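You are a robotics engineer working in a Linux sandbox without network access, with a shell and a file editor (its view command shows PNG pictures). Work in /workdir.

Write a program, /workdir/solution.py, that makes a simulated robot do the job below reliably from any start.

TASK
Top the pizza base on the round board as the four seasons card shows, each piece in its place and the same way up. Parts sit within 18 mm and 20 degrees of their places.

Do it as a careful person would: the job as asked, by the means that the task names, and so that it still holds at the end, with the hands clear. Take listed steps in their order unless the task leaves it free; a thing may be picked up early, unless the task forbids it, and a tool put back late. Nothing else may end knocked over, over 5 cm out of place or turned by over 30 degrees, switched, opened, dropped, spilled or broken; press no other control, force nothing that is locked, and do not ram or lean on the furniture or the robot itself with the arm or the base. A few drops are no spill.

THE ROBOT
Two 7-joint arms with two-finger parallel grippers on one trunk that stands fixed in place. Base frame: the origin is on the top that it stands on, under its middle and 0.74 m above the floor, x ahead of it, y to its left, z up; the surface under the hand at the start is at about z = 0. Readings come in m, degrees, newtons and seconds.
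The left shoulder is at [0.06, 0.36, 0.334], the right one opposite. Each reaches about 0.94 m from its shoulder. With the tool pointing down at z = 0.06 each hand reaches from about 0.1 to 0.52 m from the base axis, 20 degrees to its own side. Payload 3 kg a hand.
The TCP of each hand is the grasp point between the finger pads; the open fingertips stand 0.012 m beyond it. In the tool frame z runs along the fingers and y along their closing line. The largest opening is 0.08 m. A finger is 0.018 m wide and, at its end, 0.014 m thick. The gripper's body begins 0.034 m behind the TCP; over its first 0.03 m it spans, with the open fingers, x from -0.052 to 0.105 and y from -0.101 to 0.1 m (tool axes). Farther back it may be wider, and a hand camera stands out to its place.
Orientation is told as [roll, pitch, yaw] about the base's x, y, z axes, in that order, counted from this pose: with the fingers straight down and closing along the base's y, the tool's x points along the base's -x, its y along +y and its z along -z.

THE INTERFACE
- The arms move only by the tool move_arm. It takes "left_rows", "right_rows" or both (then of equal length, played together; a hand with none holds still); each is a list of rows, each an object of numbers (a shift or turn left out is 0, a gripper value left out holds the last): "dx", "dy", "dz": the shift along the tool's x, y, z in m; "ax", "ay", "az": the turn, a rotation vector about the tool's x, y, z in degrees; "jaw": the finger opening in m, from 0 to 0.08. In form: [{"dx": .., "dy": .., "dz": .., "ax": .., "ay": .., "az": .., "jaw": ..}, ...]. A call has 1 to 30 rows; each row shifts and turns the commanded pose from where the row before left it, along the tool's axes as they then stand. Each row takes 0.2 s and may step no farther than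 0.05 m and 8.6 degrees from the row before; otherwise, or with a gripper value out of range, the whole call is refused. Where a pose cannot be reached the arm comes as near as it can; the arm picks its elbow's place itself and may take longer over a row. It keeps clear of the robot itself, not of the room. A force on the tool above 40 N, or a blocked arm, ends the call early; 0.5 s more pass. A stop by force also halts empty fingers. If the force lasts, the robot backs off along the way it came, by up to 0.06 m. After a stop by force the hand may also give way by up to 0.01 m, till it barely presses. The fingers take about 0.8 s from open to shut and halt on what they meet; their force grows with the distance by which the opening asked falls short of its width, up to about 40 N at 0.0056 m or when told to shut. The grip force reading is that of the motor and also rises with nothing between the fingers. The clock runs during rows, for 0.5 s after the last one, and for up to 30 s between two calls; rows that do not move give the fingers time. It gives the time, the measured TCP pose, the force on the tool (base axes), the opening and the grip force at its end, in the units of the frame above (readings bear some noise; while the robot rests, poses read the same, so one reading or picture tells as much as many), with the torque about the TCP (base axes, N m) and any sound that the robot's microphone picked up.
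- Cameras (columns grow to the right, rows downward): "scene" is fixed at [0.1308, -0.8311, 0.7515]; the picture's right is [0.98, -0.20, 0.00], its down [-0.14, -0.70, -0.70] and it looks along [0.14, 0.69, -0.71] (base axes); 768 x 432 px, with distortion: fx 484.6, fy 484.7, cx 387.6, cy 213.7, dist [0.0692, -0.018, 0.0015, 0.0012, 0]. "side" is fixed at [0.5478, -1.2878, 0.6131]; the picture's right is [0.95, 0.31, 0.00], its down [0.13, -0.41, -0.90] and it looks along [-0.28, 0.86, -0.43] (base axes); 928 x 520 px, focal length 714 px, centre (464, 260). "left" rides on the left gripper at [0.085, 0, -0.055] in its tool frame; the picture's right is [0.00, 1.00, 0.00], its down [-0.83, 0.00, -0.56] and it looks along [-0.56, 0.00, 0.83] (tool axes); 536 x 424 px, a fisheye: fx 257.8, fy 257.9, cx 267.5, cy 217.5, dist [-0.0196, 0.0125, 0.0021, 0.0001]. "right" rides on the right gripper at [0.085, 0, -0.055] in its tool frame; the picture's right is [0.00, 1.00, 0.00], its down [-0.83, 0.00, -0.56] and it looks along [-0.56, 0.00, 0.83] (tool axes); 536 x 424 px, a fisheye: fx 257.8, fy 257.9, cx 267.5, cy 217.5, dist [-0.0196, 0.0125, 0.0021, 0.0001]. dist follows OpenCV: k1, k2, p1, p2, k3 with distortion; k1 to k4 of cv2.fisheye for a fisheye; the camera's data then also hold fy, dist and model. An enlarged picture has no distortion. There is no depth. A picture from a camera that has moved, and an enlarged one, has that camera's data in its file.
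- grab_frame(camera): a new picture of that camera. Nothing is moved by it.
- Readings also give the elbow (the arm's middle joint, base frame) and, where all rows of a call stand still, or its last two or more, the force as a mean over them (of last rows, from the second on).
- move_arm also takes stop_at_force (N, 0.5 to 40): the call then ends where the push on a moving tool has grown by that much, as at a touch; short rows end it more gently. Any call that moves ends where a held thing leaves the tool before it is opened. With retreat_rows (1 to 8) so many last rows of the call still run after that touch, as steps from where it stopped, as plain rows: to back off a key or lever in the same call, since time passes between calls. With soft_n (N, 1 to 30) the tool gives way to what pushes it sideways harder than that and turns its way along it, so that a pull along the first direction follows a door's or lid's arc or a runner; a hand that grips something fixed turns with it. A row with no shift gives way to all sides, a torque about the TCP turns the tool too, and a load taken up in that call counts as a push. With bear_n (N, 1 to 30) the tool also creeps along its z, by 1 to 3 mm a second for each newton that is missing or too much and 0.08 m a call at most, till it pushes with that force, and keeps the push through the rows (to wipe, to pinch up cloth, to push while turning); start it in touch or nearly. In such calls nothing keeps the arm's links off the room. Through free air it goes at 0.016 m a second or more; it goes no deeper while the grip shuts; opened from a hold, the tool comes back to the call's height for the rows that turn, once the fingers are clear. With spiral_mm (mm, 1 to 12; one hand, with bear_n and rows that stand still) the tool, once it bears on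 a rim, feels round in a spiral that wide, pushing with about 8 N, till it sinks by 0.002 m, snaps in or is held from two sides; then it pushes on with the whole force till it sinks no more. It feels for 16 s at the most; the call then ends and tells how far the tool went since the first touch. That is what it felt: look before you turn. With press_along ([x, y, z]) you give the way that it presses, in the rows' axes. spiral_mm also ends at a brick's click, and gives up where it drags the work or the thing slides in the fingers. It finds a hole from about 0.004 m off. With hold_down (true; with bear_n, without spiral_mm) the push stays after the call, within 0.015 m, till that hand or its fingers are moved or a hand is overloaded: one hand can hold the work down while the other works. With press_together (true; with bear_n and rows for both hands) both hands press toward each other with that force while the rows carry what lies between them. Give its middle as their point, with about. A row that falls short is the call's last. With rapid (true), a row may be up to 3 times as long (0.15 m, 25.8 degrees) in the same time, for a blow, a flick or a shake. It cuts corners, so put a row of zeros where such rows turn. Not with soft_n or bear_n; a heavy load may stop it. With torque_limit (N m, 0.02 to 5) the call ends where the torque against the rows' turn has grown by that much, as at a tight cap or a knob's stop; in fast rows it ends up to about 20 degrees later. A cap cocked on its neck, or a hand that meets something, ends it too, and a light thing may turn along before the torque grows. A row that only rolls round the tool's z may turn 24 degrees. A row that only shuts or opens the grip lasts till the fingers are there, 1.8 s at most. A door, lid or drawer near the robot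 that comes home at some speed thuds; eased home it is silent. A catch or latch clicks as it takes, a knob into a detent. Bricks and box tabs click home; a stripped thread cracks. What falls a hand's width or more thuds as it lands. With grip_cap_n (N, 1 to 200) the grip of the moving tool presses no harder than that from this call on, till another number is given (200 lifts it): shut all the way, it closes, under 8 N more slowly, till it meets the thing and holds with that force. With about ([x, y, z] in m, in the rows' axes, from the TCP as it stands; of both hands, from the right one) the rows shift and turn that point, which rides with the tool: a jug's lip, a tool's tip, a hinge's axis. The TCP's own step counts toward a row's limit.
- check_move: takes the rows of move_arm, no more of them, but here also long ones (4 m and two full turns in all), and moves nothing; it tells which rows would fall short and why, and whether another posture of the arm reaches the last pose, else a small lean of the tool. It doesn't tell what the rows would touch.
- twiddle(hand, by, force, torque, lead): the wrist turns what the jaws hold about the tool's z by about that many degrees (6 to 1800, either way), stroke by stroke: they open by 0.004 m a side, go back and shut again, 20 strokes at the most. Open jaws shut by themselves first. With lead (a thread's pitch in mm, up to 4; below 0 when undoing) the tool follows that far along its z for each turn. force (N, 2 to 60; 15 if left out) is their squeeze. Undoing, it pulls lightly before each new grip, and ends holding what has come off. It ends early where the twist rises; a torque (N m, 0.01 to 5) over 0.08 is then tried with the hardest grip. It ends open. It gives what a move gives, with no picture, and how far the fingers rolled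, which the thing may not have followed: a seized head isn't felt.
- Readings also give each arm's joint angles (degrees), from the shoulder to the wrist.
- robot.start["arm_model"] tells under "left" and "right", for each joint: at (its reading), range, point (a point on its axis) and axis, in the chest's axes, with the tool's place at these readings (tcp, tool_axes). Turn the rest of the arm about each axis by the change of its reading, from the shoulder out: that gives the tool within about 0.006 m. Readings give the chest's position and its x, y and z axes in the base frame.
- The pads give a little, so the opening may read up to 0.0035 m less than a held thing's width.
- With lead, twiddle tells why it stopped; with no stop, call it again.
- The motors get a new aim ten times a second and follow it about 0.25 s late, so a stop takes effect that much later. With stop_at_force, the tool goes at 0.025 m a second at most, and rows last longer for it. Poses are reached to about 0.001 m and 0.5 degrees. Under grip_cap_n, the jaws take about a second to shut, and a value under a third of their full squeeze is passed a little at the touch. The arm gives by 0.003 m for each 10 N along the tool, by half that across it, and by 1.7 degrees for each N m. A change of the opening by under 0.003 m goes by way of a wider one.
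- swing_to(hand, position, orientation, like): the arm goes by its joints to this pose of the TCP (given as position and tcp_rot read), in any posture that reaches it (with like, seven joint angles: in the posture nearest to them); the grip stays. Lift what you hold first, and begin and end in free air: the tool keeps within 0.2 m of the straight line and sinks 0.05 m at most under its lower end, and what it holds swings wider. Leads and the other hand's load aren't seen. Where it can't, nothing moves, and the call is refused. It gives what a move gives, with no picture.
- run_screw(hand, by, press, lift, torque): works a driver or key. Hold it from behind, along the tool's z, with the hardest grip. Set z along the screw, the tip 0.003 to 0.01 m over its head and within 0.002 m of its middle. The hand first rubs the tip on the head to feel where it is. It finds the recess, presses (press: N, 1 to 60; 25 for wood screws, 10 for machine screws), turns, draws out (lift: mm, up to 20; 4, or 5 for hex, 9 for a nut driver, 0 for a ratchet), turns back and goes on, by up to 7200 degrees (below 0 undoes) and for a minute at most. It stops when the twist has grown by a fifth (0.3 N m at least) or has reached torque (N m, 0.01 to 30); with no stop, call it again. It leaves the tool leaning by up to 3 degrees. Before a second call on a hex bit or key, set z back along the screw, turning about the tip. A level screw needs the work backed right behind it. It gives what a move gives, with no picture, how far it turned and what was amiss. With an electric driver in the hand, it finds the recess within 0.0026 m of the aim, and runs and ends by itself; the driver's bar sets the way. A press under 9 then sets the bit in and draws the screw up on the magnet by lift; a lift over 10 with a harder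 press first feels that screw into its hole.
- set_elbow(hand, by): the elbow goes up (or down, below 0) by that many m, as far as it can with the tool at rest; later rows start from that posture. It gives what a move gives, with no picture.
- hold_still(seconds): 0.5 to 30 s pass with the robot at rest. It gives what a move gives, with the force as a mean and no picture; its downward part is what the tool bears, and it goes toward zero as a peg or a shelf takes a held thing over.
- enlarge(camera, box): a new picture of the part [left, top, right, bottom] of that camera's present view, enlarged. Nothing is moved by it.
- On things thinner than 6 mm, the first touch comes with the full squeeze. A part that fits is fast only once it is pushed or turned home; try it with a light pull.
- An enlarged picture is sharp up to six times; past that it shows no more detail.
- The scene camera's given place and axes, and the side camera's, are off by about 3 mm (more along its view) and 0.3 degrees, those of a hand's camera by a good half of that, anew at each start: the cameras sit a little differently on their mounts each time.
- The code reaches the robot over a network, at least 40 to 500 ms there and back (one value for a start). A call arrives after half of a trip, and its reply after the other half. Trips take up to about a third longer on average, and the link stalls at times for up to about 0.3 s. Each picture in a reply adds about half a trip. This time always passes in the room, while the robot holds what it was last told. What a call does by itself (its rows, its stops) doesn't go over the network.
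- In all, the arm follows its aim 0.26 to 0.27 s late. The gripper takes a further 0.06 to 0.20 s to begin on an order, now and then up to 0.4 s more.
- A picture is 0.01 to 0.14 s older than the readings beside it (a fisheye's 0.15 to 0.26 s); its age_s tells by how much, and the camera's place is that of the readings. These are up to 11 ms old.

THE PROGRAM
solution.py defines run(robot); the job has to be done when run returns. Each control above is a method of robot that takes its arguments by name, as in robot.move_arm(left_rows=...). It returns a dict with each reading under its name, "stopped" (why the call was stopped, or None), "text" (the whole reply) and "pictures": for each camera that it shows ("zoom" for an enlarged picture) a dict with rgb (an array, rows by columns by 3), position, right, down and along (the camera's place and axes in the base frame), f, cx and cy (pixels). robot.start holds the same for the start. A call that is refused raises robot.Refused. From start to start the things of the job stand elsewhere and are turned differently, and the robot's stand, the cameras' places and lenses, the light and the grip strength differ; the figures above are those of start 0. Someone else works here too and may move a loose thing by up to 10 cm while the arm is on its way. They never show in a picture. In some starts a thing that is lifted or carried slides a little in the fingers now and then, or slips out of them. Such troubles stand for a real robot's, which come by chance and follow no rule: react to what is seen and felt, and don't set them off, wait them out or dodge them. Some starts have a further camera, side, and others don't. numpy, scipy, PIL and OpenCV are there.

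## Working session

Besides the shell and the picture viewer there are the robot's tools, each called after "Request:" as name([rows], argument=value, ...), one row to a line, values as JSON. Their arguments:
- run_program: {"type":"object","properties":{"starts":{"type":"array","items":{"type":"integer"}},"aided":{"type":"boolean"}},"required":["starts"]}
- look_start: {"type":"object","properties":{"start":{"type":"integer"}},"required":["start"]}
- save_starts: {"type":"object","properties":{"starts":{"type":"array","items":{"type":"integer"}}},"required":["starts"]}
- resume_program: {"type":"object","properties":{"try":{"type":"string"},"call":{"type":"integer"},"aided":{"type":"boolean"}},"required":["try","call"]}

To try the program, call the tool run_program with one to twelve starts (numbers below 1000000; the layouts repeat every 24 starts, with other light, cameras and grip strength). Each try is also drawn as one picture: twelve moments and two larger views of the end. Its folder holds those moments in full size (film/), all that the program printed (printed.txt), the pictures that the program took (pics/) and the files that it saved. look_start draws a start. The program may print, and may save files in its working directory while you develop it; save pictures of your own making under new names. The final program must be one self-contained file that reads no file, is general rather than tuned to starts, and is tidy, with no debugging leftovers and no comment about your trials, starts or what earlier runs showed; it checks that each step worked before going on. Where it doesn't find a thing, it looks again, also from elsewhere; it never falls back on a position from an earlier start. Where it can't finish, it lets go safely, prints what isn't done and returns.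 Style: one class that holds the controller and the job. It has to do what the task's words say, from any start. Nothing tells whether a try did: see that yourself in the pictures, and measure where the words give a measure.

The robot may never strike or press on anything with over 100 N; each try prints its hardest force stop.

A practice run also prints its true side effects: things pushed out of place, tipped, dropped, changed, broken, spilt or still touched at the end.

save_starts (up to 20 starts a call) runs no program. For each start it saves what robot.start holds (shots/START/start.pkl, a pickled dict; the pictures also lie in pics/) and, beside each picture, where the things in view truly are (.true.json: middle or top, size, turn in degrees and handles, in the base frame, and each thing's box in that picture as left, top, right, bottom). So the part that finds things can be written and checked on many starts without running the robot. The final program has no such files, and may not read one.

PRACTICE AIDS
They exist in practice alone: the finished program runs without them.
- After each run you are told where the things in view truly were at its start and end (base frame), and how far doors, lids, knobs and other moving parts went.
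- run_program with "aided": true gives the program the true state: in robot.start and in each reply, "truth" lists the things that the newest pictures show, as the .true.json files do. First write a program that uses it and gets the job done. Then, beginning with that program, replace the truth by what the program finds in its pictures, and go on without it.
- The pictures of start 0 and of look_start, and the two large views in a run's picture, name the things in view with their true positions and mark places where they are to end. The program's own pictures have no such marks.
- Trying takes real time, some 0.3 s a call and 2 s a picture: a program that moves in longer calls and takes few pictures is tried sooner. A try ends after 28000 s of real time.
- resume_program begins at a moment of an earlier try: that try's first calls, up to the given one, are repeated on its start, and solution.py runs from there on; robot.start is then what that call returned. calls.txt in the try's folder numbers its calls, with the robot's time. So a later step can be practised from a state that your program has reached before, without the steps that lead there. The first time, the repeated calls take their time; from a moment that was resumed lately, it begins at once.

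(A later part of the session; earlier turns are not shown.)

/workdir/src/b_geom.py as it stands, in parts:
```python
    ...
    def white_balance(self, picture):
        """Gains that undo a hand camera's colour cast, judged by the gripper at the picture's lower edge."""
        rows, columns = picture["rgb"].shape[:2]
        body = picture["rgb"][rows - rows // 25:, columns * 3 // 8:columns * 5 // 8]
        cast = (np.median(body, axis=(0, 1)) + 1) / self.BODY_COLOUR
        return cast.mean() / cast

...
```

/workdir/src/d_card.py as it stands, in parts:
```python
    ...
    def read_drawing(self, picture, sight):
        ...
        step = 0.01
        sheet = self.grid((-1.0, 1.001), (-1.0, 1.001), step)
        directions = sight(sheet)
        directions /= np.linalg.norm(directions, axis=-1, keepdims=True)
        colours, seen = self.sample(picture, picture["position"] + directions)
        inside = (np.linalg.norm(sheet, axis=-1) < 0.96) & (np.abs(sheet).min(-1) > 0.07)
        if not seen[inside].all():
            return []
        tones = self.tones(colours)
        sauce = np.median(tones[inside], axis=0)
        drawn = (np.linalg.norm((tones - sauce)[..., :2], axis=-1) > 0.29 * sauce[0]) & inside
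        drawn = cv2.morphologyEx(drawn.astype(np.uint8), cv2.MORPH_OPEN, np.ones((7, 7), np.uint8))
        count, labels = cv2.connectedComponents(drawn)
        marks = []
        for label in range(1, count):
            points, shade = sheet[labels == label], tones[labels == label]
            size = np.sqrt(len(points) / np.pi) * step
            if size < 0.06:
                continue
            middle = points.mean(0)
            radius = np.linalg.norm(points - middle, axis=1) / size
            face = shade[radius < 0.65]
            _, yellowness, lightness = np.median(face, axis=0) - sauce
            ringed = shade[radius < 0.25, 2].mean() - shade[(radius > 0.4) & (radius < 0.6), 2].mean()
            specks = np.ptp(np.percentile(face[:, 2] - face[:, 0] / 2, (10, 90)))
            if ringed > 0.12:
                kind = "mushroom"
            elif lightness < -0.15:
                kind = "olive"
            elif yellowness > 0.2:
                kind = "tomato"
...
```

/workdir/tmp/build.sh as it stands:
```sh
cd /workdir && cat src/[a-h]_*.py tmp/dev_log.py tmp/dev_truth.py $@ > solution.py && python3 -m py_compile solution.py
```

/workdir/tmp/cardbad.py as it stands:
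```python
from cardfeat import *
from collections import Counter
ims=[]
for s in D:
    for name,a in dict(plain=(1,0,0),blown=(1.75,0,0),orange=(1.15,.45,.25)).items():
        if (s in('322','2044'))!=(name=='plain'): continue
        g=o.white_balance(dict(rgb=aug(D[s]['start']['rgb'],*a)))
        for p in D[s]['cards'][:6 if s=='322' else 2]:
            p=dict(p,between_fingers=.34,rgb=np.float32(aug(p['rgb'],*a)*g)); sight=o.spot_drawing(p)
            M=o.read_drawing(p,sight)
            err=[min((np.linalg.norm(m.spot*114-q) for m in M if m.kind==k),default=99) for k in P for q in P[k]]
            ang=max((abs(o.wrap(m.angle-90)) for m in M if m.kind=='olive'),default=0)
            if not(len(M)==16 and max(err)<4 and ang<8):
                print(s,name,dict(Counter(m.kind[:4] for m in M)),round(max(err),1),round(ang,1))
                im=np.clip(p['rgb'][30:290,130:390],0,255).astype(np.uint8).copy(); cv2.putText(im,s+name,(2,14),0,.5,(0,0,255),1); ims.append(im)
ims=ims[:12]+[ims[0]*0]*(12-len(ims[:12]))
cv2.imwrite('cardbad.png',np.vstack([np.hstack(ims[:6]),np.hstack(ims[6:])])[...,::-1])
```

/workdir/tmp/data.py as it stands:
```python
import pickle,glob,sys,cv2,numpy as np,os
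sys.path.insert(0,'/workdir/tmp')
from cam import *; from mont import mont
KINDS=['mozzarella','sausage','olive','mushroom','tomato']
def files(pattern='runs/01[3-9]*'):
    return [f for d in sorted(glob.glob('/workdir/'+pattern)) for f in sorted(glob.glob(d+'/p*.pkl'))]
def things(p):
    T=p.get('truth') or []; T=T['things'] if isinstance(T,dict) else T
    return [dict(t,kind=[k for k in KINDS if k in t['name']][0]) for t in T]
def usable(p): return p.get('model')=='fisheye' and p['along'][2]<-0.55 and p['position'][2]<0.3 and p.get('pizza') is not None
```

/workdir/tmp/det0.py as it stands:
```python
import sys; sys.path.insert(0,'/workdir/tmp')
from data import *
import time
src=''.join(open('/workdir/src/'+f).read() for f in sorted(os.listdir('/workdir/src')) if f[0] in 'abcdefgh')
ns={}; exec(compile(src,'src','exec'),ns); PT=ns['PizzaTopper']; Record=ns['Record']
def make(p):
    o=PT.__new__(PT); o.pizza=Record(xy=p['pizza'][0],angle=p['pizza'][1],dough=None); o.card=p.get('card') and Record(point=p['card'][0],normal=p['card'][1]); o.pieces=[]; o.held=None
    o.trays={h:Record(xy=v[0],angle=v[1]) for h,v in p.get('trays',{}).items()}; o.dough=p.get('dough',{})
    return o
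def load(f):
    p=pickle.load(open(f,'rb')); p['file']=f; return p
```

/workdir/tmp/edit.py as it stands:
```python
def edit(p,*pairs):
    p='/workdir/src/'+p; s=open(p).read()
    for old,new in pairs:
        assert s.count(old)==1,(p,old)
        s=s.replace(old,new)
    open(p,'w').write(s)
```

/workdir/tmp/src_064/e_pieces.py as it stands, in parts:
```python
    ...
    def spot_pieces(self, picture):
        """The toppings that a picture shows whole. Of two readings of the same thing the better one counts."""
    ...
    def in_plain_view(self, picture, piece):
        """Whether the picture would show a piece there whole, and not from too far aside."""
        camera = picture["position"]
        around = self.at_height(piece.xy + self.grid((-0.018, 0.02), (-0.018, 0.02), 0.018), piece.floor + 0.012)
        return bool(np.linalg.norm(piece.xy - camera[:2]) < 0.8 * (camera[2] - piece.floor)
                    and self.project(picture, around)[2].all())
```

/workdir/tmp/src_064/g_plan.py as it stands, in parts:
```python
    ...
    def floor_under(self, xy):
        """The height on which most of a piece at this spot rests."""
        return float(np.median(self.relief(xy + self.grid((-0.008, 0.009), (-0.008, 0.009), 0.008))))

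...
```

View /workdir/tmp/cardbad.png

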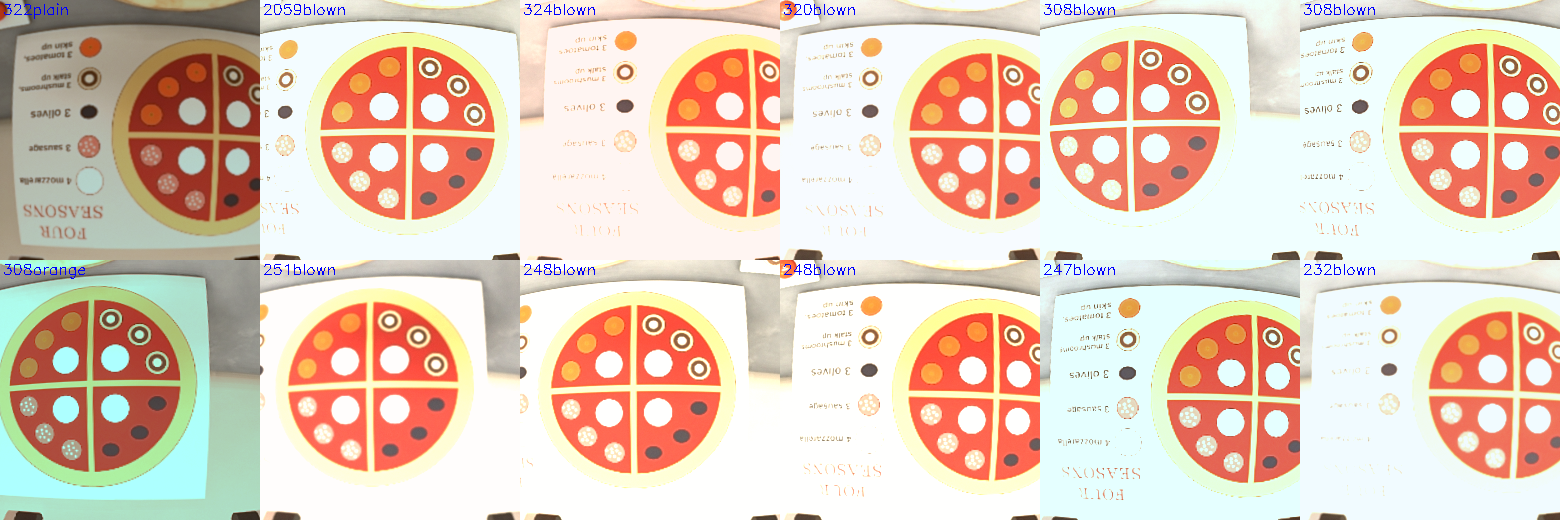

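```bash
cd /workdir/tmp && python3 - <<'E'
from edit import edit
edit('d_card.py',('''        tones = self.tones(colours)
        sauce = np.median(tones[inside], axis=0)
        drawn = (np.linalg.norm((tones - sauce)[..., :2], axis=-1) > 0.29 * sauce[0]) & inside
        drawn = cv2.morphologyEx(drawn.astype(np.uint8), cv2.MORPH_OPEN, np.ones((7, 7), np.uint8))
''','''        # The light on the card is uneven, so each point is compared with the sauce round it.
        tones = self.tones(colours)
        sauce = np.broadcast_to(np.median(tones[inside], axis=0), tones.shape)
        for limit in (0.42, 0.33, 0.29):
            contrast = tones - sauce
            drawn = inside & (np.linalg.norm(contrast[..., :2], axis=-1) > limit * sauce[..., 0])
            bare = np.float32(inside & ~drawn)[..., None].repeat(3, axis=-1)
            sauce = cv2.GaussianBlur(tones * bare, (0, 0), 15) / (cv2.GaussianBlur(bare, (0, 0), 15) + 1e-6)
        drawn = cv2.morphologyEx(drawn.astype(np.uint8), cv2.MORPH_OPEN, np.ones((7, 7), np.uint8))
'''),('sheet[labels == label], tones[labels == label]','sheet[labels == label], contrast[labels == label]'),
('np.median(face, axis=0) - sauce','np.median(face, axis=0)'))
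E
python3 cardtest.py; python3 cardbad.py; cat e1.py e2.py | cut -c1-260
```

```text
322 {'pizza ok': 1, 'ok': 6} [1.1 3.8]
plain {'pizza ok': 64, 'ok': 128} [1.3 6. ]
dark {'pizza ok': 64, 'ok': 128} [1.4 5.9]
bright {'pizza ok': 64, 'ok': 128} [1.2 6.8]
blown {'pizza ok': 64, 'ok': 127, 'WRONG 16': 1} [1.6 6. ]
orange {'pizza ok': 64, 'ok': 128} [1.3 4.9]
blue {'pizza ok': 64, 'ok': 128} [1.5 6. ]
worst {'pizza ok': 64, 'ok': 127, 'no sight': 1} [1.4 6. ]
vdark {'pizza ok': 64, 'ok': 128} [1.2 6.2]
2044 {'pizza ok': 1, 'ok': 2} [1.1 4.3]
235 blown {'mush': 3, 'oliv': 3, 'mozz': 3, 'saus': 4, 'toma': 3} 64.4 2.2
from det0 import *
from multiprocessing import Pool
def one(f):
    cv2.setNumThreads(1)
    p=load(f); o=make(p); t=time.time(); S=o.spot_pieces(p); dt=time.time()-t
    T=[t for t in things(p)]
    out=[]
    used=set()
    for t in T:
        xy=np.array(t['centre'][:2])
        if t['foot_top_z'][0]>0.04: continue
        plain=o.in_plain_view(p,Record(xy=xy,floor=o.floor_under(xy)))
        d=[np.linalg.norm(s.xy-xy) for s in S]
        i=int(np.argmin(d)) if d and min(d)<0.014 else None
        if i is not None: used.add(i)
        out.append(dict(f=f,t=t,plain=plain,s=None if i is None else vars(S[i]),h=p['position'][2],by=p.get('by')))
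    for i,s in enumerate(S):
        if i not in used: out.append(dict(f=f,t=None,s=vars(s),h=p['position'][2],plain=o.in_plain_view(p,s),by=p.get('by')))
    return out,dt
if __name__=='__main__':
    fs=sorted(f for pat in sys.argv[1:] or ['*'] for f in glob.glob('/workdir/tmp/set/'+pat+'.pkl'))
    with Pool(2) as P: res=P.map(one,fs,8)
    R=[r for o,_ in res for r in o]; print(len(fs),'time',np.mean([d for _,d in res]),np.max([d for _,d in res]))
    pickle.dump(R,open('/workdir/tmp/ev.pkl','wb'))
from det0 import *
np.set_printoptions(precision=1,suppress=True,linewidth=200)
R=pickle.load(open('/workdir/tmp/ev.pkl','rb'))
def crops(L,out,cols=12):
    ims=[]
    for r in L:
        p=load(r['f']); o=make(p); xy=r['s']['xy'] if r['s'] else np.array(r['t']['centre'][:2])
        c,_=o.sample(p,o.at_height(xy+o.grid((.04,-.04),(.04,-.04),-.0008),o.floor_under(xy)+.009))
        im=np.ascontiguousarray(c[...,::-1].astype(np.uint8))
        cv2.putText(im,'%s>%s'%(r['t']['kind'][:3]+'!'*(r['t']['tilt']>60) if r['t'] else '-',r['s']['kind'][:3]+'!'*int(r['s']['flipped']) if r['s'] else '-'),(1,10),0,.35,(0,255,0),1); cv2.putText(im,os.path.basename(r['f'])[1:-4],(1,97),0,.33,(0,255,255),1)
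    cv2.imwrite(out,mont(ims,cols))
miss=[r for r in R if r['t'] and r['plain'] and not r['s']]
wrong=[r for r in R if r['t'] and r['s'] and r['s']['kind']!=r['t']['kind']]
flip=[r for r in R if r['t'] and r['s'] and r['s']['kind']==r['t']['kind'] and r['t']['kind'] in('tomato','mushroom') and (r['t']['tilt']>60)!=bool(r['s']['flipped'])]
false=[r for r in R if not r['t']]
if __name__=='__main__':
    for k in KINDS:
        for fl in (0,1):
            T=[r for r in R if r['t'] and r['t']['kind']==k and (r['t']['tilt']>60)==fl]
            if not T: continue
            e=np.array([np.linalg.norm(r['s']['xy']-r['t']['centre'][:2])*1000 for r in T if r['s'] and r['h']<0.2])
            print(k,fl,'plain',sum(r['plain'] for r in T),'miss',sum(r['plain'] and not r['s'] for r in T),'found',sum(bool(r['s']) for r in T),'wrong',sum(r['t']['kind']==k and (r['t']['tilt']>60)==fl for r in wrong),'flip',sum(r['t']['kind']==k and (r['t']['
    a=np.array([abs(PT.wrap(r['s']['angle']-r['t']['yaw'])) for r in R if r['t'] and r['s'] and r['t']['kind']=='olive' and r['h']<0.2]); print('angle',np.percentile(a,[50,90,95,99,100]))
    crops((wrong+flip)[:24]+false[:36]+miss[:36],'/workdir/tmp/a.png')
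```

```bash
cd /workdir/tmp && ls set | wc -l; ls set | sed 's/_p.*//' | sort | uniq -c | awk '{printf "%s:%s ",$2,$1}' | cut -c1-600; nproc; cat > e4.py <<'E'
from det0 import *
from multiprocessing import Pool
def aug(rgb,g,rd,ye):
    return np.clip(rgb*g*np.exp(np.array([rd*.6,-rd*.4,-rd*.4-ye])),0,255)
AUG=dict(old=None,plain=(1,0,0),dark=(.65,0,0),bright=(1.35,0,0),blown=(1.65,0,0),orange=(1.1,.42,.23))
def untone(t): return np.exp([t[2]+t[0]/2,t[2]-t[0]/2,t[2]-t[0]/2-t[1]])-8
def prep(f,name):
    p=load(f); o=make(p); a=AUG[name]
    if a:
        g=o.white_balance(p)/np.exp(np.array([a[1]*.6,-a[1]*.4,-a[1]*.4-a[2]])); g/=g.mean()
        p['rgb']=np.float32(aug(p['rgb'],*a)*g); o.dough={h:o.tones(aug(untone(t),*a)*g) for h,t in o.dough.items()}
    return p,o
def one(job):
    cv2.setNumThreads(1); f,name=job
    p,o=prep(f,name); S=o.spot_pieces(p); out=[]; used=set()
    for t in things(p):
        xy=np.array(t['centre'][:2])
        if t['foot_top_z'][0]>0.04: continue
        d=[np.linalg.norm(s.xy-xy) for s in S]; i=int(np.argmin(d)) if d and min(d)<0.014 else None
        if i is not None: used.add(i)
        out.append(dict(a=name,f=f,t=t,plain=o.in_plain_view(p,Record(xy=xy,floor=o.floor_under(xy))),s=None if i is None else vars(S[i]),h=p['position'][2]))
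    return out+[dict(a=name,f=f,t=None,s=vars(s),h=p['position'][2]) for i,s in enumerate(S) if i not in used]
if __name__=='__main__':
    fs=sorted(glob.glob('/workdir/tmp/set/*.pkl')); fs=fs[::max(len(fs)//int(sys.argv[1]),1)]; names=sys.argv[2:] or list(AUG)
    with Pool(os.cpu_count()) as P: R=sum(P.map(one,[(f,n) for n in names for f in fs],8),[])
    pickle.dump(R,open('/workdir/tmp/ev4.pkl','wb')); print(len(fs),'pictures; kind: missed/wrong kind/wrong side/in view')
    for n in names:
        line=n.ljust(7)
        for k in KINDS:
            T=[r for r in R if r['a']==n and r['t'] and r['t']['kind']==k and r['t']['tilt']<30]
            line+=' %s %d/%d/%d/%d'%(k[:4],sum(r['plain'] and not r['s'] for r in T),sum(bool(r['s']) and r['s']['kind']!=k for r in T),sum(bool(r['s']) and r['s']['kind']==k and r['s']['flipped']>.5 for r in T),sum(r['plain'] for r in T))
        F=[r['s']['kind'][:4] for r in R if r['a']==n and not r['t']]
        print(line,'false',{k:F.count(k) for k in set(F)})
E
time python3 e4.py 200
```

```text
2179
014_s26:53 014_s27:55 014_s28:54 014_s33:54 014_s38:54 014_s41:55 014_s58:55 014_s71:55 015_s28:54 015_s41:55 016_s0:12 017_s1:50 018_s102:8 018_s107:10 019_s102:67 019_s107:67 019_s112:66 026_s123:67 028_s200:75 028_s201:80 028_s202:76 028_s203:78 029_s204:86 029_s205:90 029_s206:81 029_s207:78 029_s208:82 029_s209:76 029_s210:78 029_s211:78 029_s212:79 029_s213:79 029_s214:87 029_s215:85 
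2
218 pictures; kind: missed/wrong kind/wrong side/in view
old     mozz 1/0/0/249 saus 0/0/0/103 oliv 0/0/0/76 mush 0/0/0/103 toma 0/0/0/100 false {}
plain   mozz 1/0/0/249 saus 0/0/0/103 oliv 0/0/0/76 mush 0/0/0/103 toma 1/0/0/100 false {'oliv': 1}
dark    mozz 1/0/0/249 saus 0/1/0/103 oliv 0/0/0/76 mush 0/0/0/103 toma 2/0/0/100 false {}
bright  mozz 19/5/0/249 saus 6/0/0/103 oliv 2/0/0/76 mush 8/3/0/103 toma 0/0/0/100 false {'toma': 3}
blown   mozz 63/13/0/249 saus 34/2/0/103 oliv 28/0/0/76 mush 52/24/0/103 toma 13/0/6/100 false {'toma': 5}
orange  mozz 35/9/0/249 saus 6/1/0/103 oliv 16/0/0/76 mush 24/9/0/103 toma 1/0/0/100 false {}
real	6m25.011s
user	12m17.406s
sys	0m9.616s
```

```bash
cd /workdir && sh tmp/build.sh && cat tmp/prep.py | cut -c1-240
```

```text
# fills in the fields that older pictures lack; writes tmp/set/*.pkl
from det0 import *
os.makedirs('/workdir/tmp/set',exist_ok=True)
for pat in sys.argv[1:]:
  for d in sorted(glob.glob('/workdir/runs/'+pat)):
    fs=sorted(glob.glob(d+'/p*.pkl')); dough={}; trays={}; n=0
    P=[load(f) for f in fs]
    import json; J=[(f[:-5].split('_')[-1],json.load(open(f))['position']) for f in glob.glob(d+'/pics/*.json') if f.endswith(('left.json','right.json'))]
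    card=next((p['card'] for p in P if p.get('card')),None)
    for p in P:
        T=things(p)
        if not usable(p) or not T: continue
        for h,s in (('left',1),('right',-1)):
            xy=np.array([t['centre'][:2] for t in T if (t['centre'][1]-p['pizza'][0][1])*s>0.17])
            if h not in trays and len(xy)==8:
                v=np.linalg.eigh(np.cov(xy.T))[1][:,1]; trays[h]=(xy.mean(0),PT.wrap(np.degrees(np.arctan2(v[1],v[0]))))
    for p in P:
        if not usable(p) or not things(p): continue
        if 'hand' not in p:
            p['hand']=min(J,key=lambda j:np.linalg.norm(np.array(j[1])-p['position']))[0]
        if 'between_fingers' not in p:
            g=p.get('gap',0.06); held=any(t['foot_top_z'][0]>0.04 for t in things(p))
            p['between_fingers']=0.0 if held else max(g/0.22-0.02,0.01)
        if len(p.get('trays',{}))<2: p['trays']={**trays,**p.get('trays',{})}
        p['card']=p.get('card') or card
        o=make(p); z=o.fit_cross(p,o.pizza)
        if z and z.support>=40: dough[p['hand']]=z.dough
        if p['hand'] not in dough: continue
        p['dough']=dict(dough); n+=1
        pickle.dump(p,open('/workdir/tmp/set/%s_%s'%(os.path.basename(d).replace('start','s'),os.path.basename(p['file'])),'wb'))
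    print(d[-12:],n,end='; ')
```

Request:
run_program(starts=[322,2044,2065,2125,2207,2189], aided=true)

```text
start 322: the program ran to its end; ended at 709 s after 342 calls; force stops 0; side effects: none; picture: runs/079_start322/film.png
truly, at the start (base frame, m): mozzarella slice middle [0.28, -0.464, 0.015], turned -92.0 degrees; sausage slice middle [0.346, -0.466, 0.014], turned -55.0 degrees; sausage slice middle [0.412, -0.468, 0.014], turned -18.0 degrees; sausage slice middle [0.478, -0.47, 0.014], turned 19.0 degrees; mozzarella slice middle [0.189, 0.112, 0.015], turned -33.0 degrees; black olive middle [0.255, 0.108, 0.017], turned 4.0 degrees; black olive middle [0.321, 0.104, 0.017], turned 41.0 degrees; black olive middle [0.387, 0.1, 0.017], turned 78.0 degrees; mozzarella slice middle [0.182, 0.048, 0.015], turned 27.0 degrees; mushroom cap middle [0.248, 0.044, 0.016], turned 64.0 degrees; mushroom cap middle [0.314, 0.04, 0.016], turned 101.0 degrees; mushroom cap middle [0.38, 0.036, 0.016], turned 138.0 degrees; mozzarella slice middle [0.284, -0.4, 0.015], turned 88.0 degrees; tomato half middle [0.35, -0.402, 0.016], turned 125.0 degrees; tomato half middle [0.416, -0.404, 0.016], turned 162.0 degrees; tomato half middle [0.482, -0.406, 0.016], turned -161.0 degrees
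truly, at the end (base frame, m): mozzarella slice middle [0.389, -0.219, 0.027], turned -122.0 degrees; sausage slice middle [0.382, -0.267, 0.026], turned 26.0 degrees; sausage slice middle [0.421, -0.248, 0.026], turned -53.0 degrees; sausage slice middle [0.445, -0.211, 0.026], turned 31.0 degrees; mozzarella slice middle [0.389, -0.152, 0.027], turned -61.0 degrees; black olive middle [0.442, -0.159, 0.029], turned 90.0 degrees; black olive middle [0.383, -0.101, 0.029], turned -89.0 degrees; black olive middle [0.42, -0.12, 0.029], turned 87.0 degrees; mozzarella slice middle [0.325, -0.153, 0.027], turned 50.0 degrees; mushroom cap middle [0.272, -0.159, 0.028], turned 77.0 degrees; mushroom cap middle [0.293, -0.123, 0.028], turned 66.0 degrees; mushroom cap middle [0.33, -0.1, 0.028], turned 38.0 degrees; mozzarella slice middle [0.324, -0.218, 0.027], turned 48.0 degrees; tomato half middle [0.295, -0.247, 0.028], turned 157.0 degrees; tomato half middle [0.332, -0.269, 0.028], turned 171.0 degrees; tomato half middle [0.269, -0.211, 0.028], turned -160.0 degrees
Setback: the mushroom is not where it was seen.
All 16 pieces lie in their places.

start 2044: the program ran to its end; ended at 1277 s after 730 calls; force stops 0; side effects: none; picture: runs/079_start2044/film.png
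truly, at the start (base frame, m): mozzarella slice middle [0.23, -0.485, 0.015], turned -90.0 degrees; sausage slice middle [0.296, -0.484, 0.014], turned -53.0 degrees; sausage slice middle [0.362, -0.484, 0.014], turned -16.0 degrees; sausage slice middle [0.428, -0.484, 0.014], turned 21.0 degrees; mozzarella slice middle [0.248, 0.099, 0.015], turned -27.0 degrees; black olive middle [0.314, 0.103, 0.017], turned 10.0 degrees; black olive middle [0.38, 0.106, 0.017], turned 47.0 degrees; black olive middle [0.446, 0.109, 0.017], turned 84.0 degrees; mozzarella slice middle [0.248, 0.035, 0.015], turned 33.0 degrees; mushroom cap middle [0.314, 0.039, 0.016], turned 70.0 degrees; mushroom cap middle [0.38, 0.042, 0.016], turned 107.0 degrees; mushroom cap middle [0.446, 0.045, 0.016], turned 144.0 degrees; mozzarella slice middle [0.233, -0.421, 0.015], turned 90.0 degrees; tomato half middle [0.299, -0.42, 0.016], turned 127.0 degrees; tomato half middle [0.365, -0.42, 0.016], turned 164.0 degrees; tomato half middle [0.431, -0.42, 0.016], turned -159.0 degrees
truly, at the end (base frame, m): mozzarella slice middle [0.391, -0.215, 0.027], turned -126.0 degrees; sausage slice middle [0.447, -0.21, 0.026], turned -32.0 degrees; sausage slice middle [0.384, -0.266, 0.026], turned 60.0 degrees; sausage slice middle [0.423, -0.247, 0.026], turned -14.0 degrees; mozzarella slice middle [0.391, -0.152, 0.027], turned -28.0 degrees; black olive middle [0.386, -0.097, 0.029], turned -90.0 degrees; black olive middle [0.421, -0.118, 0.029], turned -88.0 degrees; black olive middle [0.445, -0.157, 0.029], turned 88.0 degrees; mozzarella slice middle [0.326, -0.15, 0.027], turned 61.0 degrees; mushroom cap middle [0.271, -0.157, 0.028], turned 88.0 degrees; mushroom cap middle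 [0.333, -0.099, 0.028], turned 8.0 degrees; mushroom cap middle [0.292, -0.117, 0.028], turned 107.0 degrees; mozzarella slice middle [0.325, -0.216, 0.027], turned 67.0 degrees; tomato half middle [0.271, -0.209, 0.028], turned 168.0 degrees; tomato half middle [0.296, -0.246, 0.028], turned -164.0 degrees; tomato half middle [0.334, -0.268, 0.028], turned -150.0 degrees
Setback: the mozzarella is no longer under the hand.
Setback: the mozzarella is not where it was seen.
Setback: the mozzarella is not where it was seen.
Setback: the mozzarella is not where it was seen.
Setback: the mushroom is not where it was seen.
Setback: the mushroom is not where it was seen.
Setback: the mushroom is not where it was seen.
Setback: the mushroom is not where it was seen.
Setback: the left hand did not get there: out of reach.
Setback: the left hand did not get there: out of reach.
Setback: the left hand did not get there: out of reach.
Setback: the left hand did not get there: out of reach.
Setback: the left hand did not get there: out of reach.
Setback: the left hand did not get there: out of reach.
Setback: the left hand did not get there: out of reach.
Setback: the left hand did not get there: out of reach.
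Setback: the left hand did not get there: out of reach.
Setback: the left hand did not get there: out of reach.
Setback: the left hand did not get there: out of reach.
Setback: the left hand did not get there: out of reach.
Setback: the left hand did not get there: out of reach.
Setback: the left hand did not get there: out of reach.
Setback: the left hand did not get there: out of reach.
Setback: the left hand did not get there: out of reach.
Not done: places still lack tomato.

start 2065: the program ran to its end; ended at 644 s after 345 calls; force stops 0; side effects: none; picture: runs/079_start2065/film.png
truly, at the start (base frame, m): mozzarella slice middle [0.258, -0.457, 0.015], turned -99.0 degrees; sausage slice middle [0.324, -0.467, 0.014], turned -62.0 degrees; sausage slice middle [0.389, -0.477, 0.014], turned -25.0 degrees; sausage slice middle [0.454, -0.487, 0.014], turned 12.0 degrees; mozzarella slice middle [0.174, 0.112, 0.015], turned -31.0 degrees; black olive middle [0.24, 0.111, 0.017], turned 6.0 degrees; black olive middle [0.306, 0.109, 0.017], turned 43.0 degrees; black olive middle [0.372, 0.108, 0.017], turned 80.0 degrees; mozzarella slice middle [0.169, 0.048, 0.015], turned 29.0 degrees; mushroom cap middle [0.235, 0.047, 0.016], turned 66.0 degrees; mushroom cap middle [0.301, 0.046, 0.016], turned 103.0 degrees; mushroom cap middle [0.367, 0.044, 0.016], turned 140.0 degrees; mozzarella slice middle [0.271, -0.394, 0.015], turned 81.0 degrees; tomato half middle [0.336, -0.404, 0.016], turned 118.0 degrees; tomato half middle [0.402, -0.414, 0.016], turned 155.0 degrees; tomato half middle [0.467, -0.424, 0.016], turned -168.0 degrees
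truly, at the end (base frame, m): mozzarella slice middle [0.389, -0.217, 0.027], turned -135.0 degrees; sausage slice middle [0.385, -0.269, 0.026], turned 31.0 degrees; sausage slice middle [0.422, -0.249, 0.026], turned -64.0 degrees; sausage slice middle [0.444, -0.211, 0.026], turned 25.0 degrees; mozzarella slice middle [0.389, -0.152, 0.027], turned -63.0 degrees; black olive middle [0.443, -0.157, 0.029], turned -93.0 degrees; black olive middle [0.383, -0.095, 0.029], turned -92.0 degrees; black olive middle [0.421, -0.123, 0.029], turned 88.0 degrees; mozzarella slice middle [0.322, -0.153, 0.027], turned 52.0 degrees; mushroom cap middle [0.271, -0.16, 0.028], turned 82.0 degrees; mushroom cap middle [0.294, -0.128, 0.028], turned 68.0 degrees; mushroom cap middle [0.331, -0.096, 0.028], turned 47.0 degrees; mozzarella slice middle [0.323, -0.217, 0.027], turned 23.0 degrees; tomato half middle [0.291, -0.248, 0.028], turned 150.0 degrees; tomato half middle [0.33, -0.27, 0.028], turned 163.0 degrees; tomato half middle [0.268, -0.211, 0.028], turned -176.0 degrees
Setback: the mozzarella is no longer under the hand.
Setback: the tomato is not where it was seen.
All 16 pieces lie in their places.

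start 2125: the program ran to its end; ended at 628 s after 323 calls; force stops 0; side effects: none; picture: runs/079_start2125/film.png
truly, at the start (base frame, m): mozzarella slice middle [0.268, -0.465, 0.015], turned -89.0 degrees; sausage slice middle [0.334, -0.464, 0.014], turned -52.0 degrees; sausage slice middle [0.4, -0.463, 0.014], turned -15.0 degrees; sausage slice middle [0.466, -0.463, 0.014], turned 22.0 degrees; mozzarella slice middle [0.279, 0.104, 0.015], turned -29.0 degrees; black olive middle [0.345, 0.105, 0.017], turned 8.0 degrees; black olive middle [0.411, 0.107, 0.017], turned 45.0 degrees; black olive middle [0.477, 0.109, 0.017], turned 82.0 degrees; mozzarella slice middle [0.278, 0.04, 0.015], turned 31.0 degrees; mushroom cap middle [0.344, 0.041, 0.016], turned 68.0 degrees; mushroom cap middle [0.41, 0.043, 0.016], turned 105.0 degrees; mushroom cap middle [0.476, 0.045, 0.016], turned 142.0 degrees; mozzarella slice middle [0.27, -0.401, 0.015], turned 91.0 degrees; tomato half middle [0.336, -0.4, 0.016], turned 128.0 degrees; tomato half middle [0.402, -0.399, 0.016], turned 165.0 degrees; tomato half middle [0.468, -0.399, 0.016], turned -158.0 degrees
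truly, at the end (base frame, m): mozzarella slice middle [0.388, -0.217, 0.027], turned -133.0 degrees; sausage slice middle [0.444, -0.212, 0.026], turned -40.0 degrees; sausage slice middle [0.419, -0.249, 0.026], turned -51.0 degrees; sausage slice middle [0.385, -0.273, 0.026], turned 98.0 degrees; mozzarella slice middle [0.389, -0.154, 0.027], turned -29.0 degrees; black olive middle [0.382, -0.095, 0.029], turned -92.0 degrees; black olive middle [0.419, -0.119, 0.029], turned -92.0 degrees; black olive middle [0.442, -0.16, 0.029], turned 89.0 degrees; mozzarella slice middle [0.326, -0.154, 0.027], turned 33.0 degrees; mushroom cap middle [0.293, -0.123, 0.028], turned 34.0 degrees; mushroom cap middle [0.329, -0.099, 0.028], turned 6.0 degrees; mushroom cap middle [0.269, -0.156, 0.028], turned 160.0 degrees; mozzarella slice middle [0.325, -0.218, 0.027], turned 22.0 degrees; tomato half middle [0.29, -0.25, 0.028], turned 166.0 degrees; tomato half middle [0.33, -0.272, 0.028], turned -175.0 degrees; tomato half middle [0.271, -0.211, 0.028], turned -166.0 degrees
Setback: the mozzarella is no longer under the hand.
All 16 pieces lie in their places.

start 2207: the program ran to its end; ended at 519 s after 300 calls; force stops 0; side effects: none; picture: runs/079_start2207/film.png
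truly, at the start (base frame, m): mozzarella slice middle [0.262, -0.47, 0.015], turned -87.0 degrees; sausage slice middle [0.328, -0.467, 0.014], turned -50.0 degrees; sausage slice middle [0.394, -0.463, 0.014], turned -13.0 degrees; sausage slice middle [0.46, -0.46, 0.014], turned 24.0 degrees; mozzarella slice middle [0.192, 0.087, 0.015], turned -24.0 degrees; black olive middle [0.258, 0.094, 0.017], turned 13.0 degrees; black olive middle [0.324, 0.101, 0.017], turned 50.0 degrees; black olive middle [0.389, 0.107, 0.017], turned 87.0 degrees; mozzarella slice middle [0.196, 0.023, 0.015], turned 36.0 degrees; mushroom cap middle [0.262, 0.03, 0.016], turned 73.0 degrees; mushroom cap middle [0.327, 0.037, 0.016], turned 110.0 degrees; mushroom cap middle [0.393, 0.043, 0.016], turned 147.0 degrees; mozzarella slice middle [0.262, -0.406, 0.015], turned 93.0 degrees; tomato half middle [0.328, -0.403, 0.016], turned 130.0 degrees; tomato half middle [0.393, -0.399, 0.016], turned 167.0 degrees; tomato half middle [0.459, -0.396, 0.016], turned -156.0 degrees
truly, at the end (base frame, m): mozzarella slice middle [0.388, -0.219, 0.027], turned -131.0 degrees; sausage slice middle [0.444, -0.211, 0.026], turned -29.0 degrees; sausage slice middle [0.382, -0.271, 0.026], turned 63.0 degrees; sausage slice middle [0.419, -0.247, 0.026], turned -12.0 degrees; mozzarella slice middle [0.387, -0.154, 0.027], turned 11.0 degrees; black olive middle [0.441, -0.16, 0.029], turned 87.0 degrees; black olive middle [0.381, -0.102, 0.029], turned 90.0 degrees; black olive middle [0.42, -0.124, 0.029], turned 86.0 degrees; mozzarella slice middle [0.323, -0.155, 0.027], turned 69.0 degrees; mushroom cap middle [0.294, -0.123, 0.028], turned 36.0 degrees; mushroom cap middle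 [0.331, -0.101, 0.028], turned 8.0 degrees; mushroom cap middle [0.271, -0.16, 0.028], turned 157.0 degrees; mozzarella slice middle [0.325, -0.218, 0.027], turned 53.0 degrees; tomato half middle [0.295, -0.251, 0.028], turned 162.0 degrees; tomato half middle [0.331, -0.271, 0.028], turned 176.0 degrees; tomato half middle [0.272, -0.212, 0.028], turned -155.0 degrees
All 16 pieces lie in their places.

start 2189: the program ran to its end; ended at 715 s after 417 calls; force stops 0; side effects: none; picture: runs/079_start2189/film.png
truly, at the start (base frame, m): mozzarella slice middle [0.264, -0.471, 0.015], turned -91.0 degrees; sausage slice middle [0.33, -0.471, 0.014], turned -54.0 degrees; sausage slice middle [0.396, -0.472, 0.014], turned -17.0 degrees; sausage slice middle [0.462, -0.473, 0.014], turned 20.0 degrees; mozzarella slice middle [0.25, 0.112, 0.015], turned -33.0 degrees; black olive middle [0.316, 0.108, 0.017], turned 4.0 degrees; black olive middle [0.382, 0.104, 0.017], turned 41.0 degrees; black olive middle [0.448, 0.1, 0.017], turned 78.0 degrees; mozzarella slice middle [0.243, 0.048, 0.015], turned 27.0 degrees; mushroom cap middle [0.309, 0.044, 0.016], turned 64.0 degrees; mushroom cap middle [0.375, 0.04, 0.016], turned 101.0 degrees; mushroom cap middle [0.441, 0.037, 0.016], turned 138.0 degrees; mozzarella slice middle [0.268, -0.407, 0.015], turned 89.0 degrees; tomato half middle [0.334, -0.407, 0.016], turned 126.0 degrees; tomato half middle [0.4, -0.408, 0.016], turned 163.0 degrees; tomato half middle [0.466, -0.409, 0.016], turned -160.0 degrees
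truly, at the end (base frame, m): mozzarella slice middle [0.392, -0.214, 0.027], turned -134.0 degrees; sausage slice middle [0.39, -0.265, 0.026], turned 26.0 degrees; sausage slice middle [0.425, -0.244, 0.026], turned -53.0 degrees; sausage slice middle [0.444, -0.209, 0.026], turned 37.0 degrees; mozzarella slice middle [0.394, -0.147, 0.027], turned 4.0 degrees; black olive middle [0.448, -0.151, 0.029], turned -90.0 degrees; black olive middle [0.386, -0.095, 0.029], turned 88.0 degrees; black olive middle [0.424, -0.117, 0.029], turned 88.0 degrees; mozzarella slice middle [0.327, -0.148, 0.027], turned 28.0 degrees; mushroom cap middle [0.295, -0.114, 0.028], turned 29.0 degrees; mushroom cap middle [0.333, -0.091, 0.028], turned 1.0 degrees; mushroom cap middle [0.275, -0.154, 0.028], turned 154.0 degrees; mozzarella slice middle [0.327, -0.216, 0.027], turned 49.0 degrees; tomato half middle [0.298, -0.243, 0.028], turned 159.0 degrees; tomato half middle [0.332, -0.266, 0.028], turned 123.0 degrees; tomato half middle [0.273, -0.206, 0.028], turned -40.0 degrees
Setback: the mozzarella slipped from the fingers.
Setback: the olive slipped from the fingers.
Setback: the olive slipped from the fingers.
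Setback: the olive slipped from the fingers.
Setback: the olive slipped from the fingers.
Setback: the tomato slipped from the fingers.
All 16 pieces lie in their places.
```

```bash
cd /workdir && cd tmp && python3 score.py '079_*' | cut -c1-170; cd ..; grep -n "PLAN\|RECOVER" runs/079_start2044/log.txt | cut -c1-130 | awk '{k=$2 $3 $4 $5 $6 $7} k!=p{print} {p=k}' | head -50
```

```text
079_start2044 n=16 worst 5.0 mm, olive 2 deg, tilt 0, pizza [ 360. -183.] -0.3 | pics 204 plans 17 touches 4 sounds 0 ['the mozzarella is no longer under the hand', 'the 
079_start2065 n=16 worst 7.7 mm, olive 3 deg, tilt 0, pizza [ 355. -184.] -0.1 | pics 87 plans 17 touches 12 sounds 0 ['the mozzarella is no longer under the hand', 'the 
079_start2125 n=16 worst 5.7 mm, olive 2 deg, tilt 0, pizza [ 357. -187.] -0.1 | pics 84 plans 17 touches 4 sounds 0 ['the mozzarella is no longer under the hand']
079_start2189 n=16 worst 5.6 mm, olive 1 deg, tilt 108, pizza [ 360. -181.] -0.7 | pics 107 plans 22 touches 11 sounds 0 ['the mozzarella slipped from the fingers', 'the 
079_start2207 n=16 worst 4.0 mm, olive 4 deg, tilt 0, pizza [ 358. -185.] 0.0 | pics 77 plans 16 touches 5 sounds 0 []
079_start322 n=16 worst 4.0 mm, olive 3 deg, tilt 0, pizza [ 357. -185.] -0.2 | pics 87 plans 16 touches 5 sounds 0 ['the mushroom is not where it was seen']
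54:   PLAN mozzarella left [0.248 0.035] cost 2.2 lean 0 hold 0.002 take_yaw 0 lay_yaw 0 lay_z 0.026
60:   RECOVER the mozzarella is no longer under the hand
75:   PLAN mozzarella right [ 0.231 -0.42 ] cost 5.36 lean 30 hold 0.002 take_yaw -16 lay_yaw -40 lay_z 0.0225
142:   PLAN mozzarella right [ 0.228 -0.484] cost 5.01 lean 30 hold 0.002 take_yaw -4 lay_yaw -40 lay_z 0.0225
203:   RECOVER the mozzarella is not where it was seen
387:   PLAN mozzarella left [0.248 0.034] cost 2.39 lean 0 hold 0.002 take_yaw -28 lay_yaw 0 lay_z 0.026
435:   PLAN mozzarella left [0.248 0.099] cost 2.2 lean 0 hold 0.002 take_yaw 0 lay_yaw 0 lay_z 0.026
482:   PLAN sausage right [ 0.424 -0.483] cost 0.386 lean 0 hold 0.002 take_yaw 0 lay_yaw -36 lay_z 0.0225
515:   PLAN sausage right [ 0.359 -0.482] cost 3.35 lean 0 hold 0.004 take_yaw 0 lay_yaw 76 lay_z 0.0265
548:   PLAN sausage right [ 0.292 -0.485] cost 4.37 lean 18 hold 0.0022 take_yaw 0 lay_yaw 20 lay_z 0.026
585:   PLAN olive left [0.38  0.106] cost 3.34 lean 0 hold 0.0055 take_yaw 44 lay_yaw -88.7 lay_z 0.0262
622:   PLAN olive left [0.315 0.102] cost 2.85 lean 0 hold 0.0055 take_yaw 8 lay_yaw -89.8 lay_z 0.026
657:   PLAN olive left [0.446 0.108] cost 4.24 lean 0 hold 0.0055 take_yaw -4 lay_yaw -1.63 lay_z 0.026
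694:   PLAN mushroom left [0.445 0.045] cost 0.24 lean 0 hold 0.002 take_yaw 0 lay_yaw -36 lay_z 0.0225
760:   RECOVER the mushroom is not where it was seen
816:   PLAN mushroom left [0.379 0.041] cost 3.18 lean 0 hold 0.0055 take_yaw 0 lay_yaw -100 lay_z 0.026
857:   RECOVER the mushroom is not where it was seen
984:   PLAN mushroom left [0.317 0.037] cost 3.57 lean 6 hold 0.0049 take_yaw 0 lay_yaw 16 lay_z 0.0269
1020:   PLAN tomato right [ 0.362 -0.42 ] cost 1.25 lean 12 hold 0.002 take_yaw 0 lay_yaw 32 lay_z 0.0225
1053:   PLAN tomato right [ 0.428 -0.419] cost 5.66 lean 6 hold 0.0024 take_yaw 0 lay_yaw 8 lay_z 0.0305
1086:   PLAN tomato right [ 0.223 -0.425] cost 7.58 lean 36 hold 0.002 take_yaw -44 lay_yaw 0 lay_z 0.026
1261:   RECOVER skim
1268:   RECOVER the left hand did not get there: out of reach
1418:   RECOVER skim
1460:   RECOVER the left hand did not get there: out of reach
```

```bash
cd /workdir && grep -n "PLAN\|RECOVER" runs/079_start2189/log.txt | cut -c1-150 | sed -n 1,40p
```

```text
52:   PLAN mozzarella right [ 0.266 -0.407] cost 4.17 lean 30 hold 0.002 take_yaw 0 lay_yaw -40 lay_z 0.0225
107:   PLAN mozzarella left [0.244 0.047] cost 2.2 lean 0 hold 0.002 take_yaw 0 lay_yaw 0 lay_z 0.026
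154:   PLAN mozzarella right [ 0.263 -0.47 ] cost 3.41 lean 24 hold 0.002 take_yaw 0 lay_yaw -40 lay_z 0.0225
207:   PLAN mozzarella left [0.25  0.111] cost 2.31 lean 0 hold 0.002 take_yaw -16 lay_yaw 0 lay_z 0.026
249:   RECOVER the mozzarella slipped from the fingers
276:   PLAN sausage right [ 0.393 -0.473] cost 0.24 lean 0 hold 0.002 take_yaw 0 lay_yaw -36 lay_z 0.0225
320:   PLAN mozzarella right [ 0.393 -0.139] cost 3.39 lean 18 hold 0.002 take_yaw 32 lay_yaw 44 lay_z 0.0232
387:   PLAN sausage right [ 0.326 -0.472] cost 3.34 lean 6 hold 0.0034 take_yaw 0 lay_yaw 80 lay_z 0.026
422:   PLAN sausage right [ 0.459 -0.473] cost 3.01 lean 0 hold 0.004 take_yaw 0 lay_yaw 16 lay_z 0.0275
457:   PLAN olive left [0.446 0.099] cost 4.65 lean 18 hold 0.00225 take_yaw -102 lay_yaw -91.9 lay_z 0.0227
490:   PLAN olive left [0.382 0.104] cost 3.11 lean 0 hold 0.0055 take_yaw 38 lay_yaw -91.3 lay_z 0.026
502:   RECOVER the olive slipped from the fingers
526:   PLAN olive left [ 0.374 -0.029] cost 28.6 lean 6 hold 0.0099 take_yaw -94 lay_yaw -1.28 lay_z 0.0304
538:   RECOVER the olive slipped from the fingers
562:   PLAN olive left [ 0.371 -0.028] cost 30.5 lean 12 hold 0.0099 take_yaw -102 lay_yaw -1.33 lay_z 0.0304
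574:   RECOVER the olive slipped from the fingers
598:   PLAN olive left [ 0.372 -0.028] cost 31.6 lean 6 hold 0.0099 take_yaw -98 lay_yaw -1.33 lay_z 0.0304
610:   RECOVER the olive slipped from the fingers
634:   PLAN olive left [ 0.376 -0.029] cost 33.1 lean 6 hold 0.0099 take_yaw -98 lay_yaw -1.42 lay_z 0.0304
669:   PLAN olive left [0.316 0.107] cost 3.95 lean 0 hold 0.0055 take_yaw 4 lay_yaw -90.3 lay_z 0.0276
704:   PLAN mushroom left [0.311 0.043] cost 0.24 lean 0 hold 0.002 take_yaw 0 lay_yaw -36 lay_z 0.0225
739:   PLAN mushroom left [0.377 0.04 ] cost 3.58 lean 0 hold 0.0055 take_yaw 0 lay_yaw -104 lay_z 0.0274
774:   PLAN mushroom left [0.441 0.036] cost 3.62 lean 6 hold 0.0049 take_yaw 0 lay_yaw 16 lay_z 0.0271
809:   PLAN tomato right [ 0.332 -0.408] cost 1.24 lean 12 hold 0.002 take_yaw 0 lay_yaw 32 lay_z 0.0225
844:   PLAN tomato right [ 0.398 -0.409] cost 6.06 lean 18 hold 0.002 take_yaw 0 lay_yaw -40 lay_z 0.0314
881:   PLAN tomato right [ 0.464 -0.41 ] cost 3.86 lean 18 hold 0.002 take_yaw 0 lay_yaw -4 lay_z 0.026
895:   RECOVER the tomato slipped from the fingers
919:   PLAN tomato right [ 0.44  -0.353] cost 6.44 lean 18 hold 0.002 take_yaw -100 lay_yaw -4 lay_z 0.026
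```

```bash
cd /workdir && sed -n 1261,1276p runs/079_start2044/log.txt | cut -c1-260; echo ...; sed -n 1418,1424p runs/079_start2044/log.txt | cut -c1-240; sed -n 1455,1461p runs/079_start2044/log.txt | cut -c1-260; cd tmp; python3 - <<'E'
from det0 import *
p=load(sorted(glob.glob('/workdir/runs/079_start2189/p[0-9]*.pkl'))[-1])
print([(t['kind'],t['tilt'],t['centre']) for t in things(p) if t['tilt']>5])
E
python3 prep.py '079_*'
```

```text
   RECOVER skim
538 move_arm move<move<go<travel t=949.1 left rows=15 pos=[0.2636, -0.2476, 0.0818] rot=[-0.1, 0.1, -1.2] F=[-0.2, -0.2, 0.0] gap=0.0120 g=0.1 q=[-90, -38, 161, 106, 19, 39, 58] {}
   RESID left go ok=0 rest=2 d=[13.9, 25.6, 6.8] r=[-0.1, 0.1, -1.2]
539 move_arm move<move<go<travel t=950.2 left rows=4 pos=[0.2635, -0.2473, 0.0806] rot=[-0.2, 0.1, -1.2] F=[-0.7, 0.7, 0.6] gap=0.0079 g=0.0 q=[-90, -38, 161, 106, 19, 39, 58] {}
   RESID left go ok=0 rest=2 d=[13.8, 25.9, 5.6] r=[-0.2, 0.1, -1.2]
540 move_arm move<move<go<travel t=951.4 left rows=4 pos=[0.2627, -0.2468, 0.0808] rot=[-0.2, 0.1, -1.2] F=[0.1, 0.0, -0.2] gap=0.0079 g=0.2 q=[-90, -38, 161, 106, 19, 39, 58] {}
   RESID left go ok=0 rest=2 d=[13.0, 26.4, 5.8] r=[-0.2, 0.1, -1.2]
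   RECOVER the left hand did not get there: out of reach
541 move_arm move<move<recover<recover t=952.3 left rows=3 pos=[0.2627, -0.2467, 0.0816] rot=[-0.2, 0.1, -1.2] F=[-0.3, -0.1, 0.0] gap=0.0079 g=0.1 q=[-90, -38, 161, 106, 19, 39, 58] {}
   RESID left recover ok=0 rest=0 d=[0.0, 0.1, -24.2] r=[-0.2, 0.0, 0.0]
542 move_arm move<move<go<travel t=953.4 left rows=6 pos=[0.2637, -0.2457, 0.0799] rot=[0.6, 0.2, -1.2] F=[-0.3, -0.1, 0.7] gap=0.0602 g=0.0 q=[-90, -38, 160, 106, 19, 40, 58] {}
   RESID left go ok=0 rest=2 d=[10.9, 1.1, -120.1] r=[0.6, 0.2, -1.2]
543 move_arm move<move<go<travel t=954.5 left rows=7 pos=[0.263, -0.2463, 0.0802] rot=[-0.2, 0.2, -1.2] F=[0.0, -0.3, -0.3] gap=0.0602 g=0.1 q=[-90, -38, 161, 106, 19, 39, 58] {}
   RESID left go ok=0 rest=2 d=[10.2, 0.5, -119.8] r=[-0.2, 0.2, -1.2]
544 move_arm move<move<go<travel t=955.6 left rows=7 pos=[0.2631, -0.2465, 0.0821] rot=[-0.2, 0.2, -1.2] F=[-0.9, -0.2, 0.3] gap=0.0602 g=0.1 q=[-90, -38, 161, 106, 19, 39, 58] {}
   RESID left go ok=0 rest=2 d=[10.3, 0.3, -117.9] r=[-0.2, 0.2, -1.2]
...
   RECOVER skim
602 move_arm move<move<go<travel t=1058.6 left rows=15 pos=[0.254, -0.2678, 0.0741] rot=[0.1, -0.2, -0.6] F=[0.6, 0.1, 0.3] gap=0.0137 g=0.0 q=[-89, -41, 161, 101, 19, 41, 61] {}
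   RESID left go ok=1 rest=2 d=[4.4, 5.3, -0.9] r=[0.1, -0.2, -0.6]
603 move_arm move<move<skim<skim t=1065.4 left rows=30 pos=[0.3635, -0.2725, 0.056] rot=[0.0, 0.0, 0.1] F=[-0.5, 0.1, -0.7] gap=0.0087 g=0.0 q=[-86, -56, 142, 86, 41, 51, 43] {'stop_at_force': 0.7}
604 move_arm move<move<skim<skim t=1070.7 left rows=23 pos=[0.4661, -0.2723, 0.0555] rot=[0.0, 0.0, 0.1] F=[0.6, -0.6, -0.3] gap=0.0087 g=0.1 q=[-99, -65, 143, 69, 40, 59, 40] {'stop_at_force': 0.7}
   RESID left skim ok=1 rest=0 d=[0.5, 0.8, 0.5] r=[-0.0, 0.0, 0.1]
605 move_arm move<move<go<travel t=1073.5 left rows=9 pos=[0.2484, -0.2397, 0.0793] rot=[0.0, 0.0, 0.1] F=[0.0, 0.4, 0.0] gap=0.0087 g=0.1 q=[-72, -43, 142, 107, 38, 43, 49] {}
   RESID left go ok=0 rest=2 d=[34.3, -201.8, -20.8] r=[0.3, 0.2, -0.1]
624 move_arm move<move<go<travel t=1160.7 left rows=9 pos=[0.3056, -0.3, 0.0542] rot=[-0.1, 0.4, -70.1] F=[0.4, 0.5, -0.2] gap=0.0087 g=0.1 q=[-96, -50, 163, 87, 19, 46, -11] {}
   RESID left go ok=0 rest=2 d=[34.3, -201.8, -20.8] r=[0.3, 0.2, -0.1]
625 move_arm move<move<go<travel t=1161.6 left rows=9 pos=[0.3056, -0.3, 0.0542] rot=[-0.1, 0.4, -70.1] F=[-0.3, 0.3, 0.1] gap=0.0087 g=0.0 q=[-96, -50, 163, 87, 19, 46, -11] {}
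   RESID left go ok=0 rest=2 d=[34.3, -201.8, -20.8] r=[0.3, 0.2, -0.1]
   RECOVER the left hand did not get there: out of reach
626 move_arm move<move<recover<recover t=1162.5 left rows=3 pos=[0.3056, -0.3, 0.0542] rot=[-0.1, 0.4, -70.1] F=[-1.1, 0.2, -0.9] gap=0.0087 g=0.0 q=[-96, -50, 163, 87, 19, 46, -11] {}
[('olive', 108, [0.386, -0.095, 0.029])]
79_start2044 202; 79_start2065 85; 79_start2125 82; 79_start2189 105; 79_start2207 75; 079_start322 85; 
```

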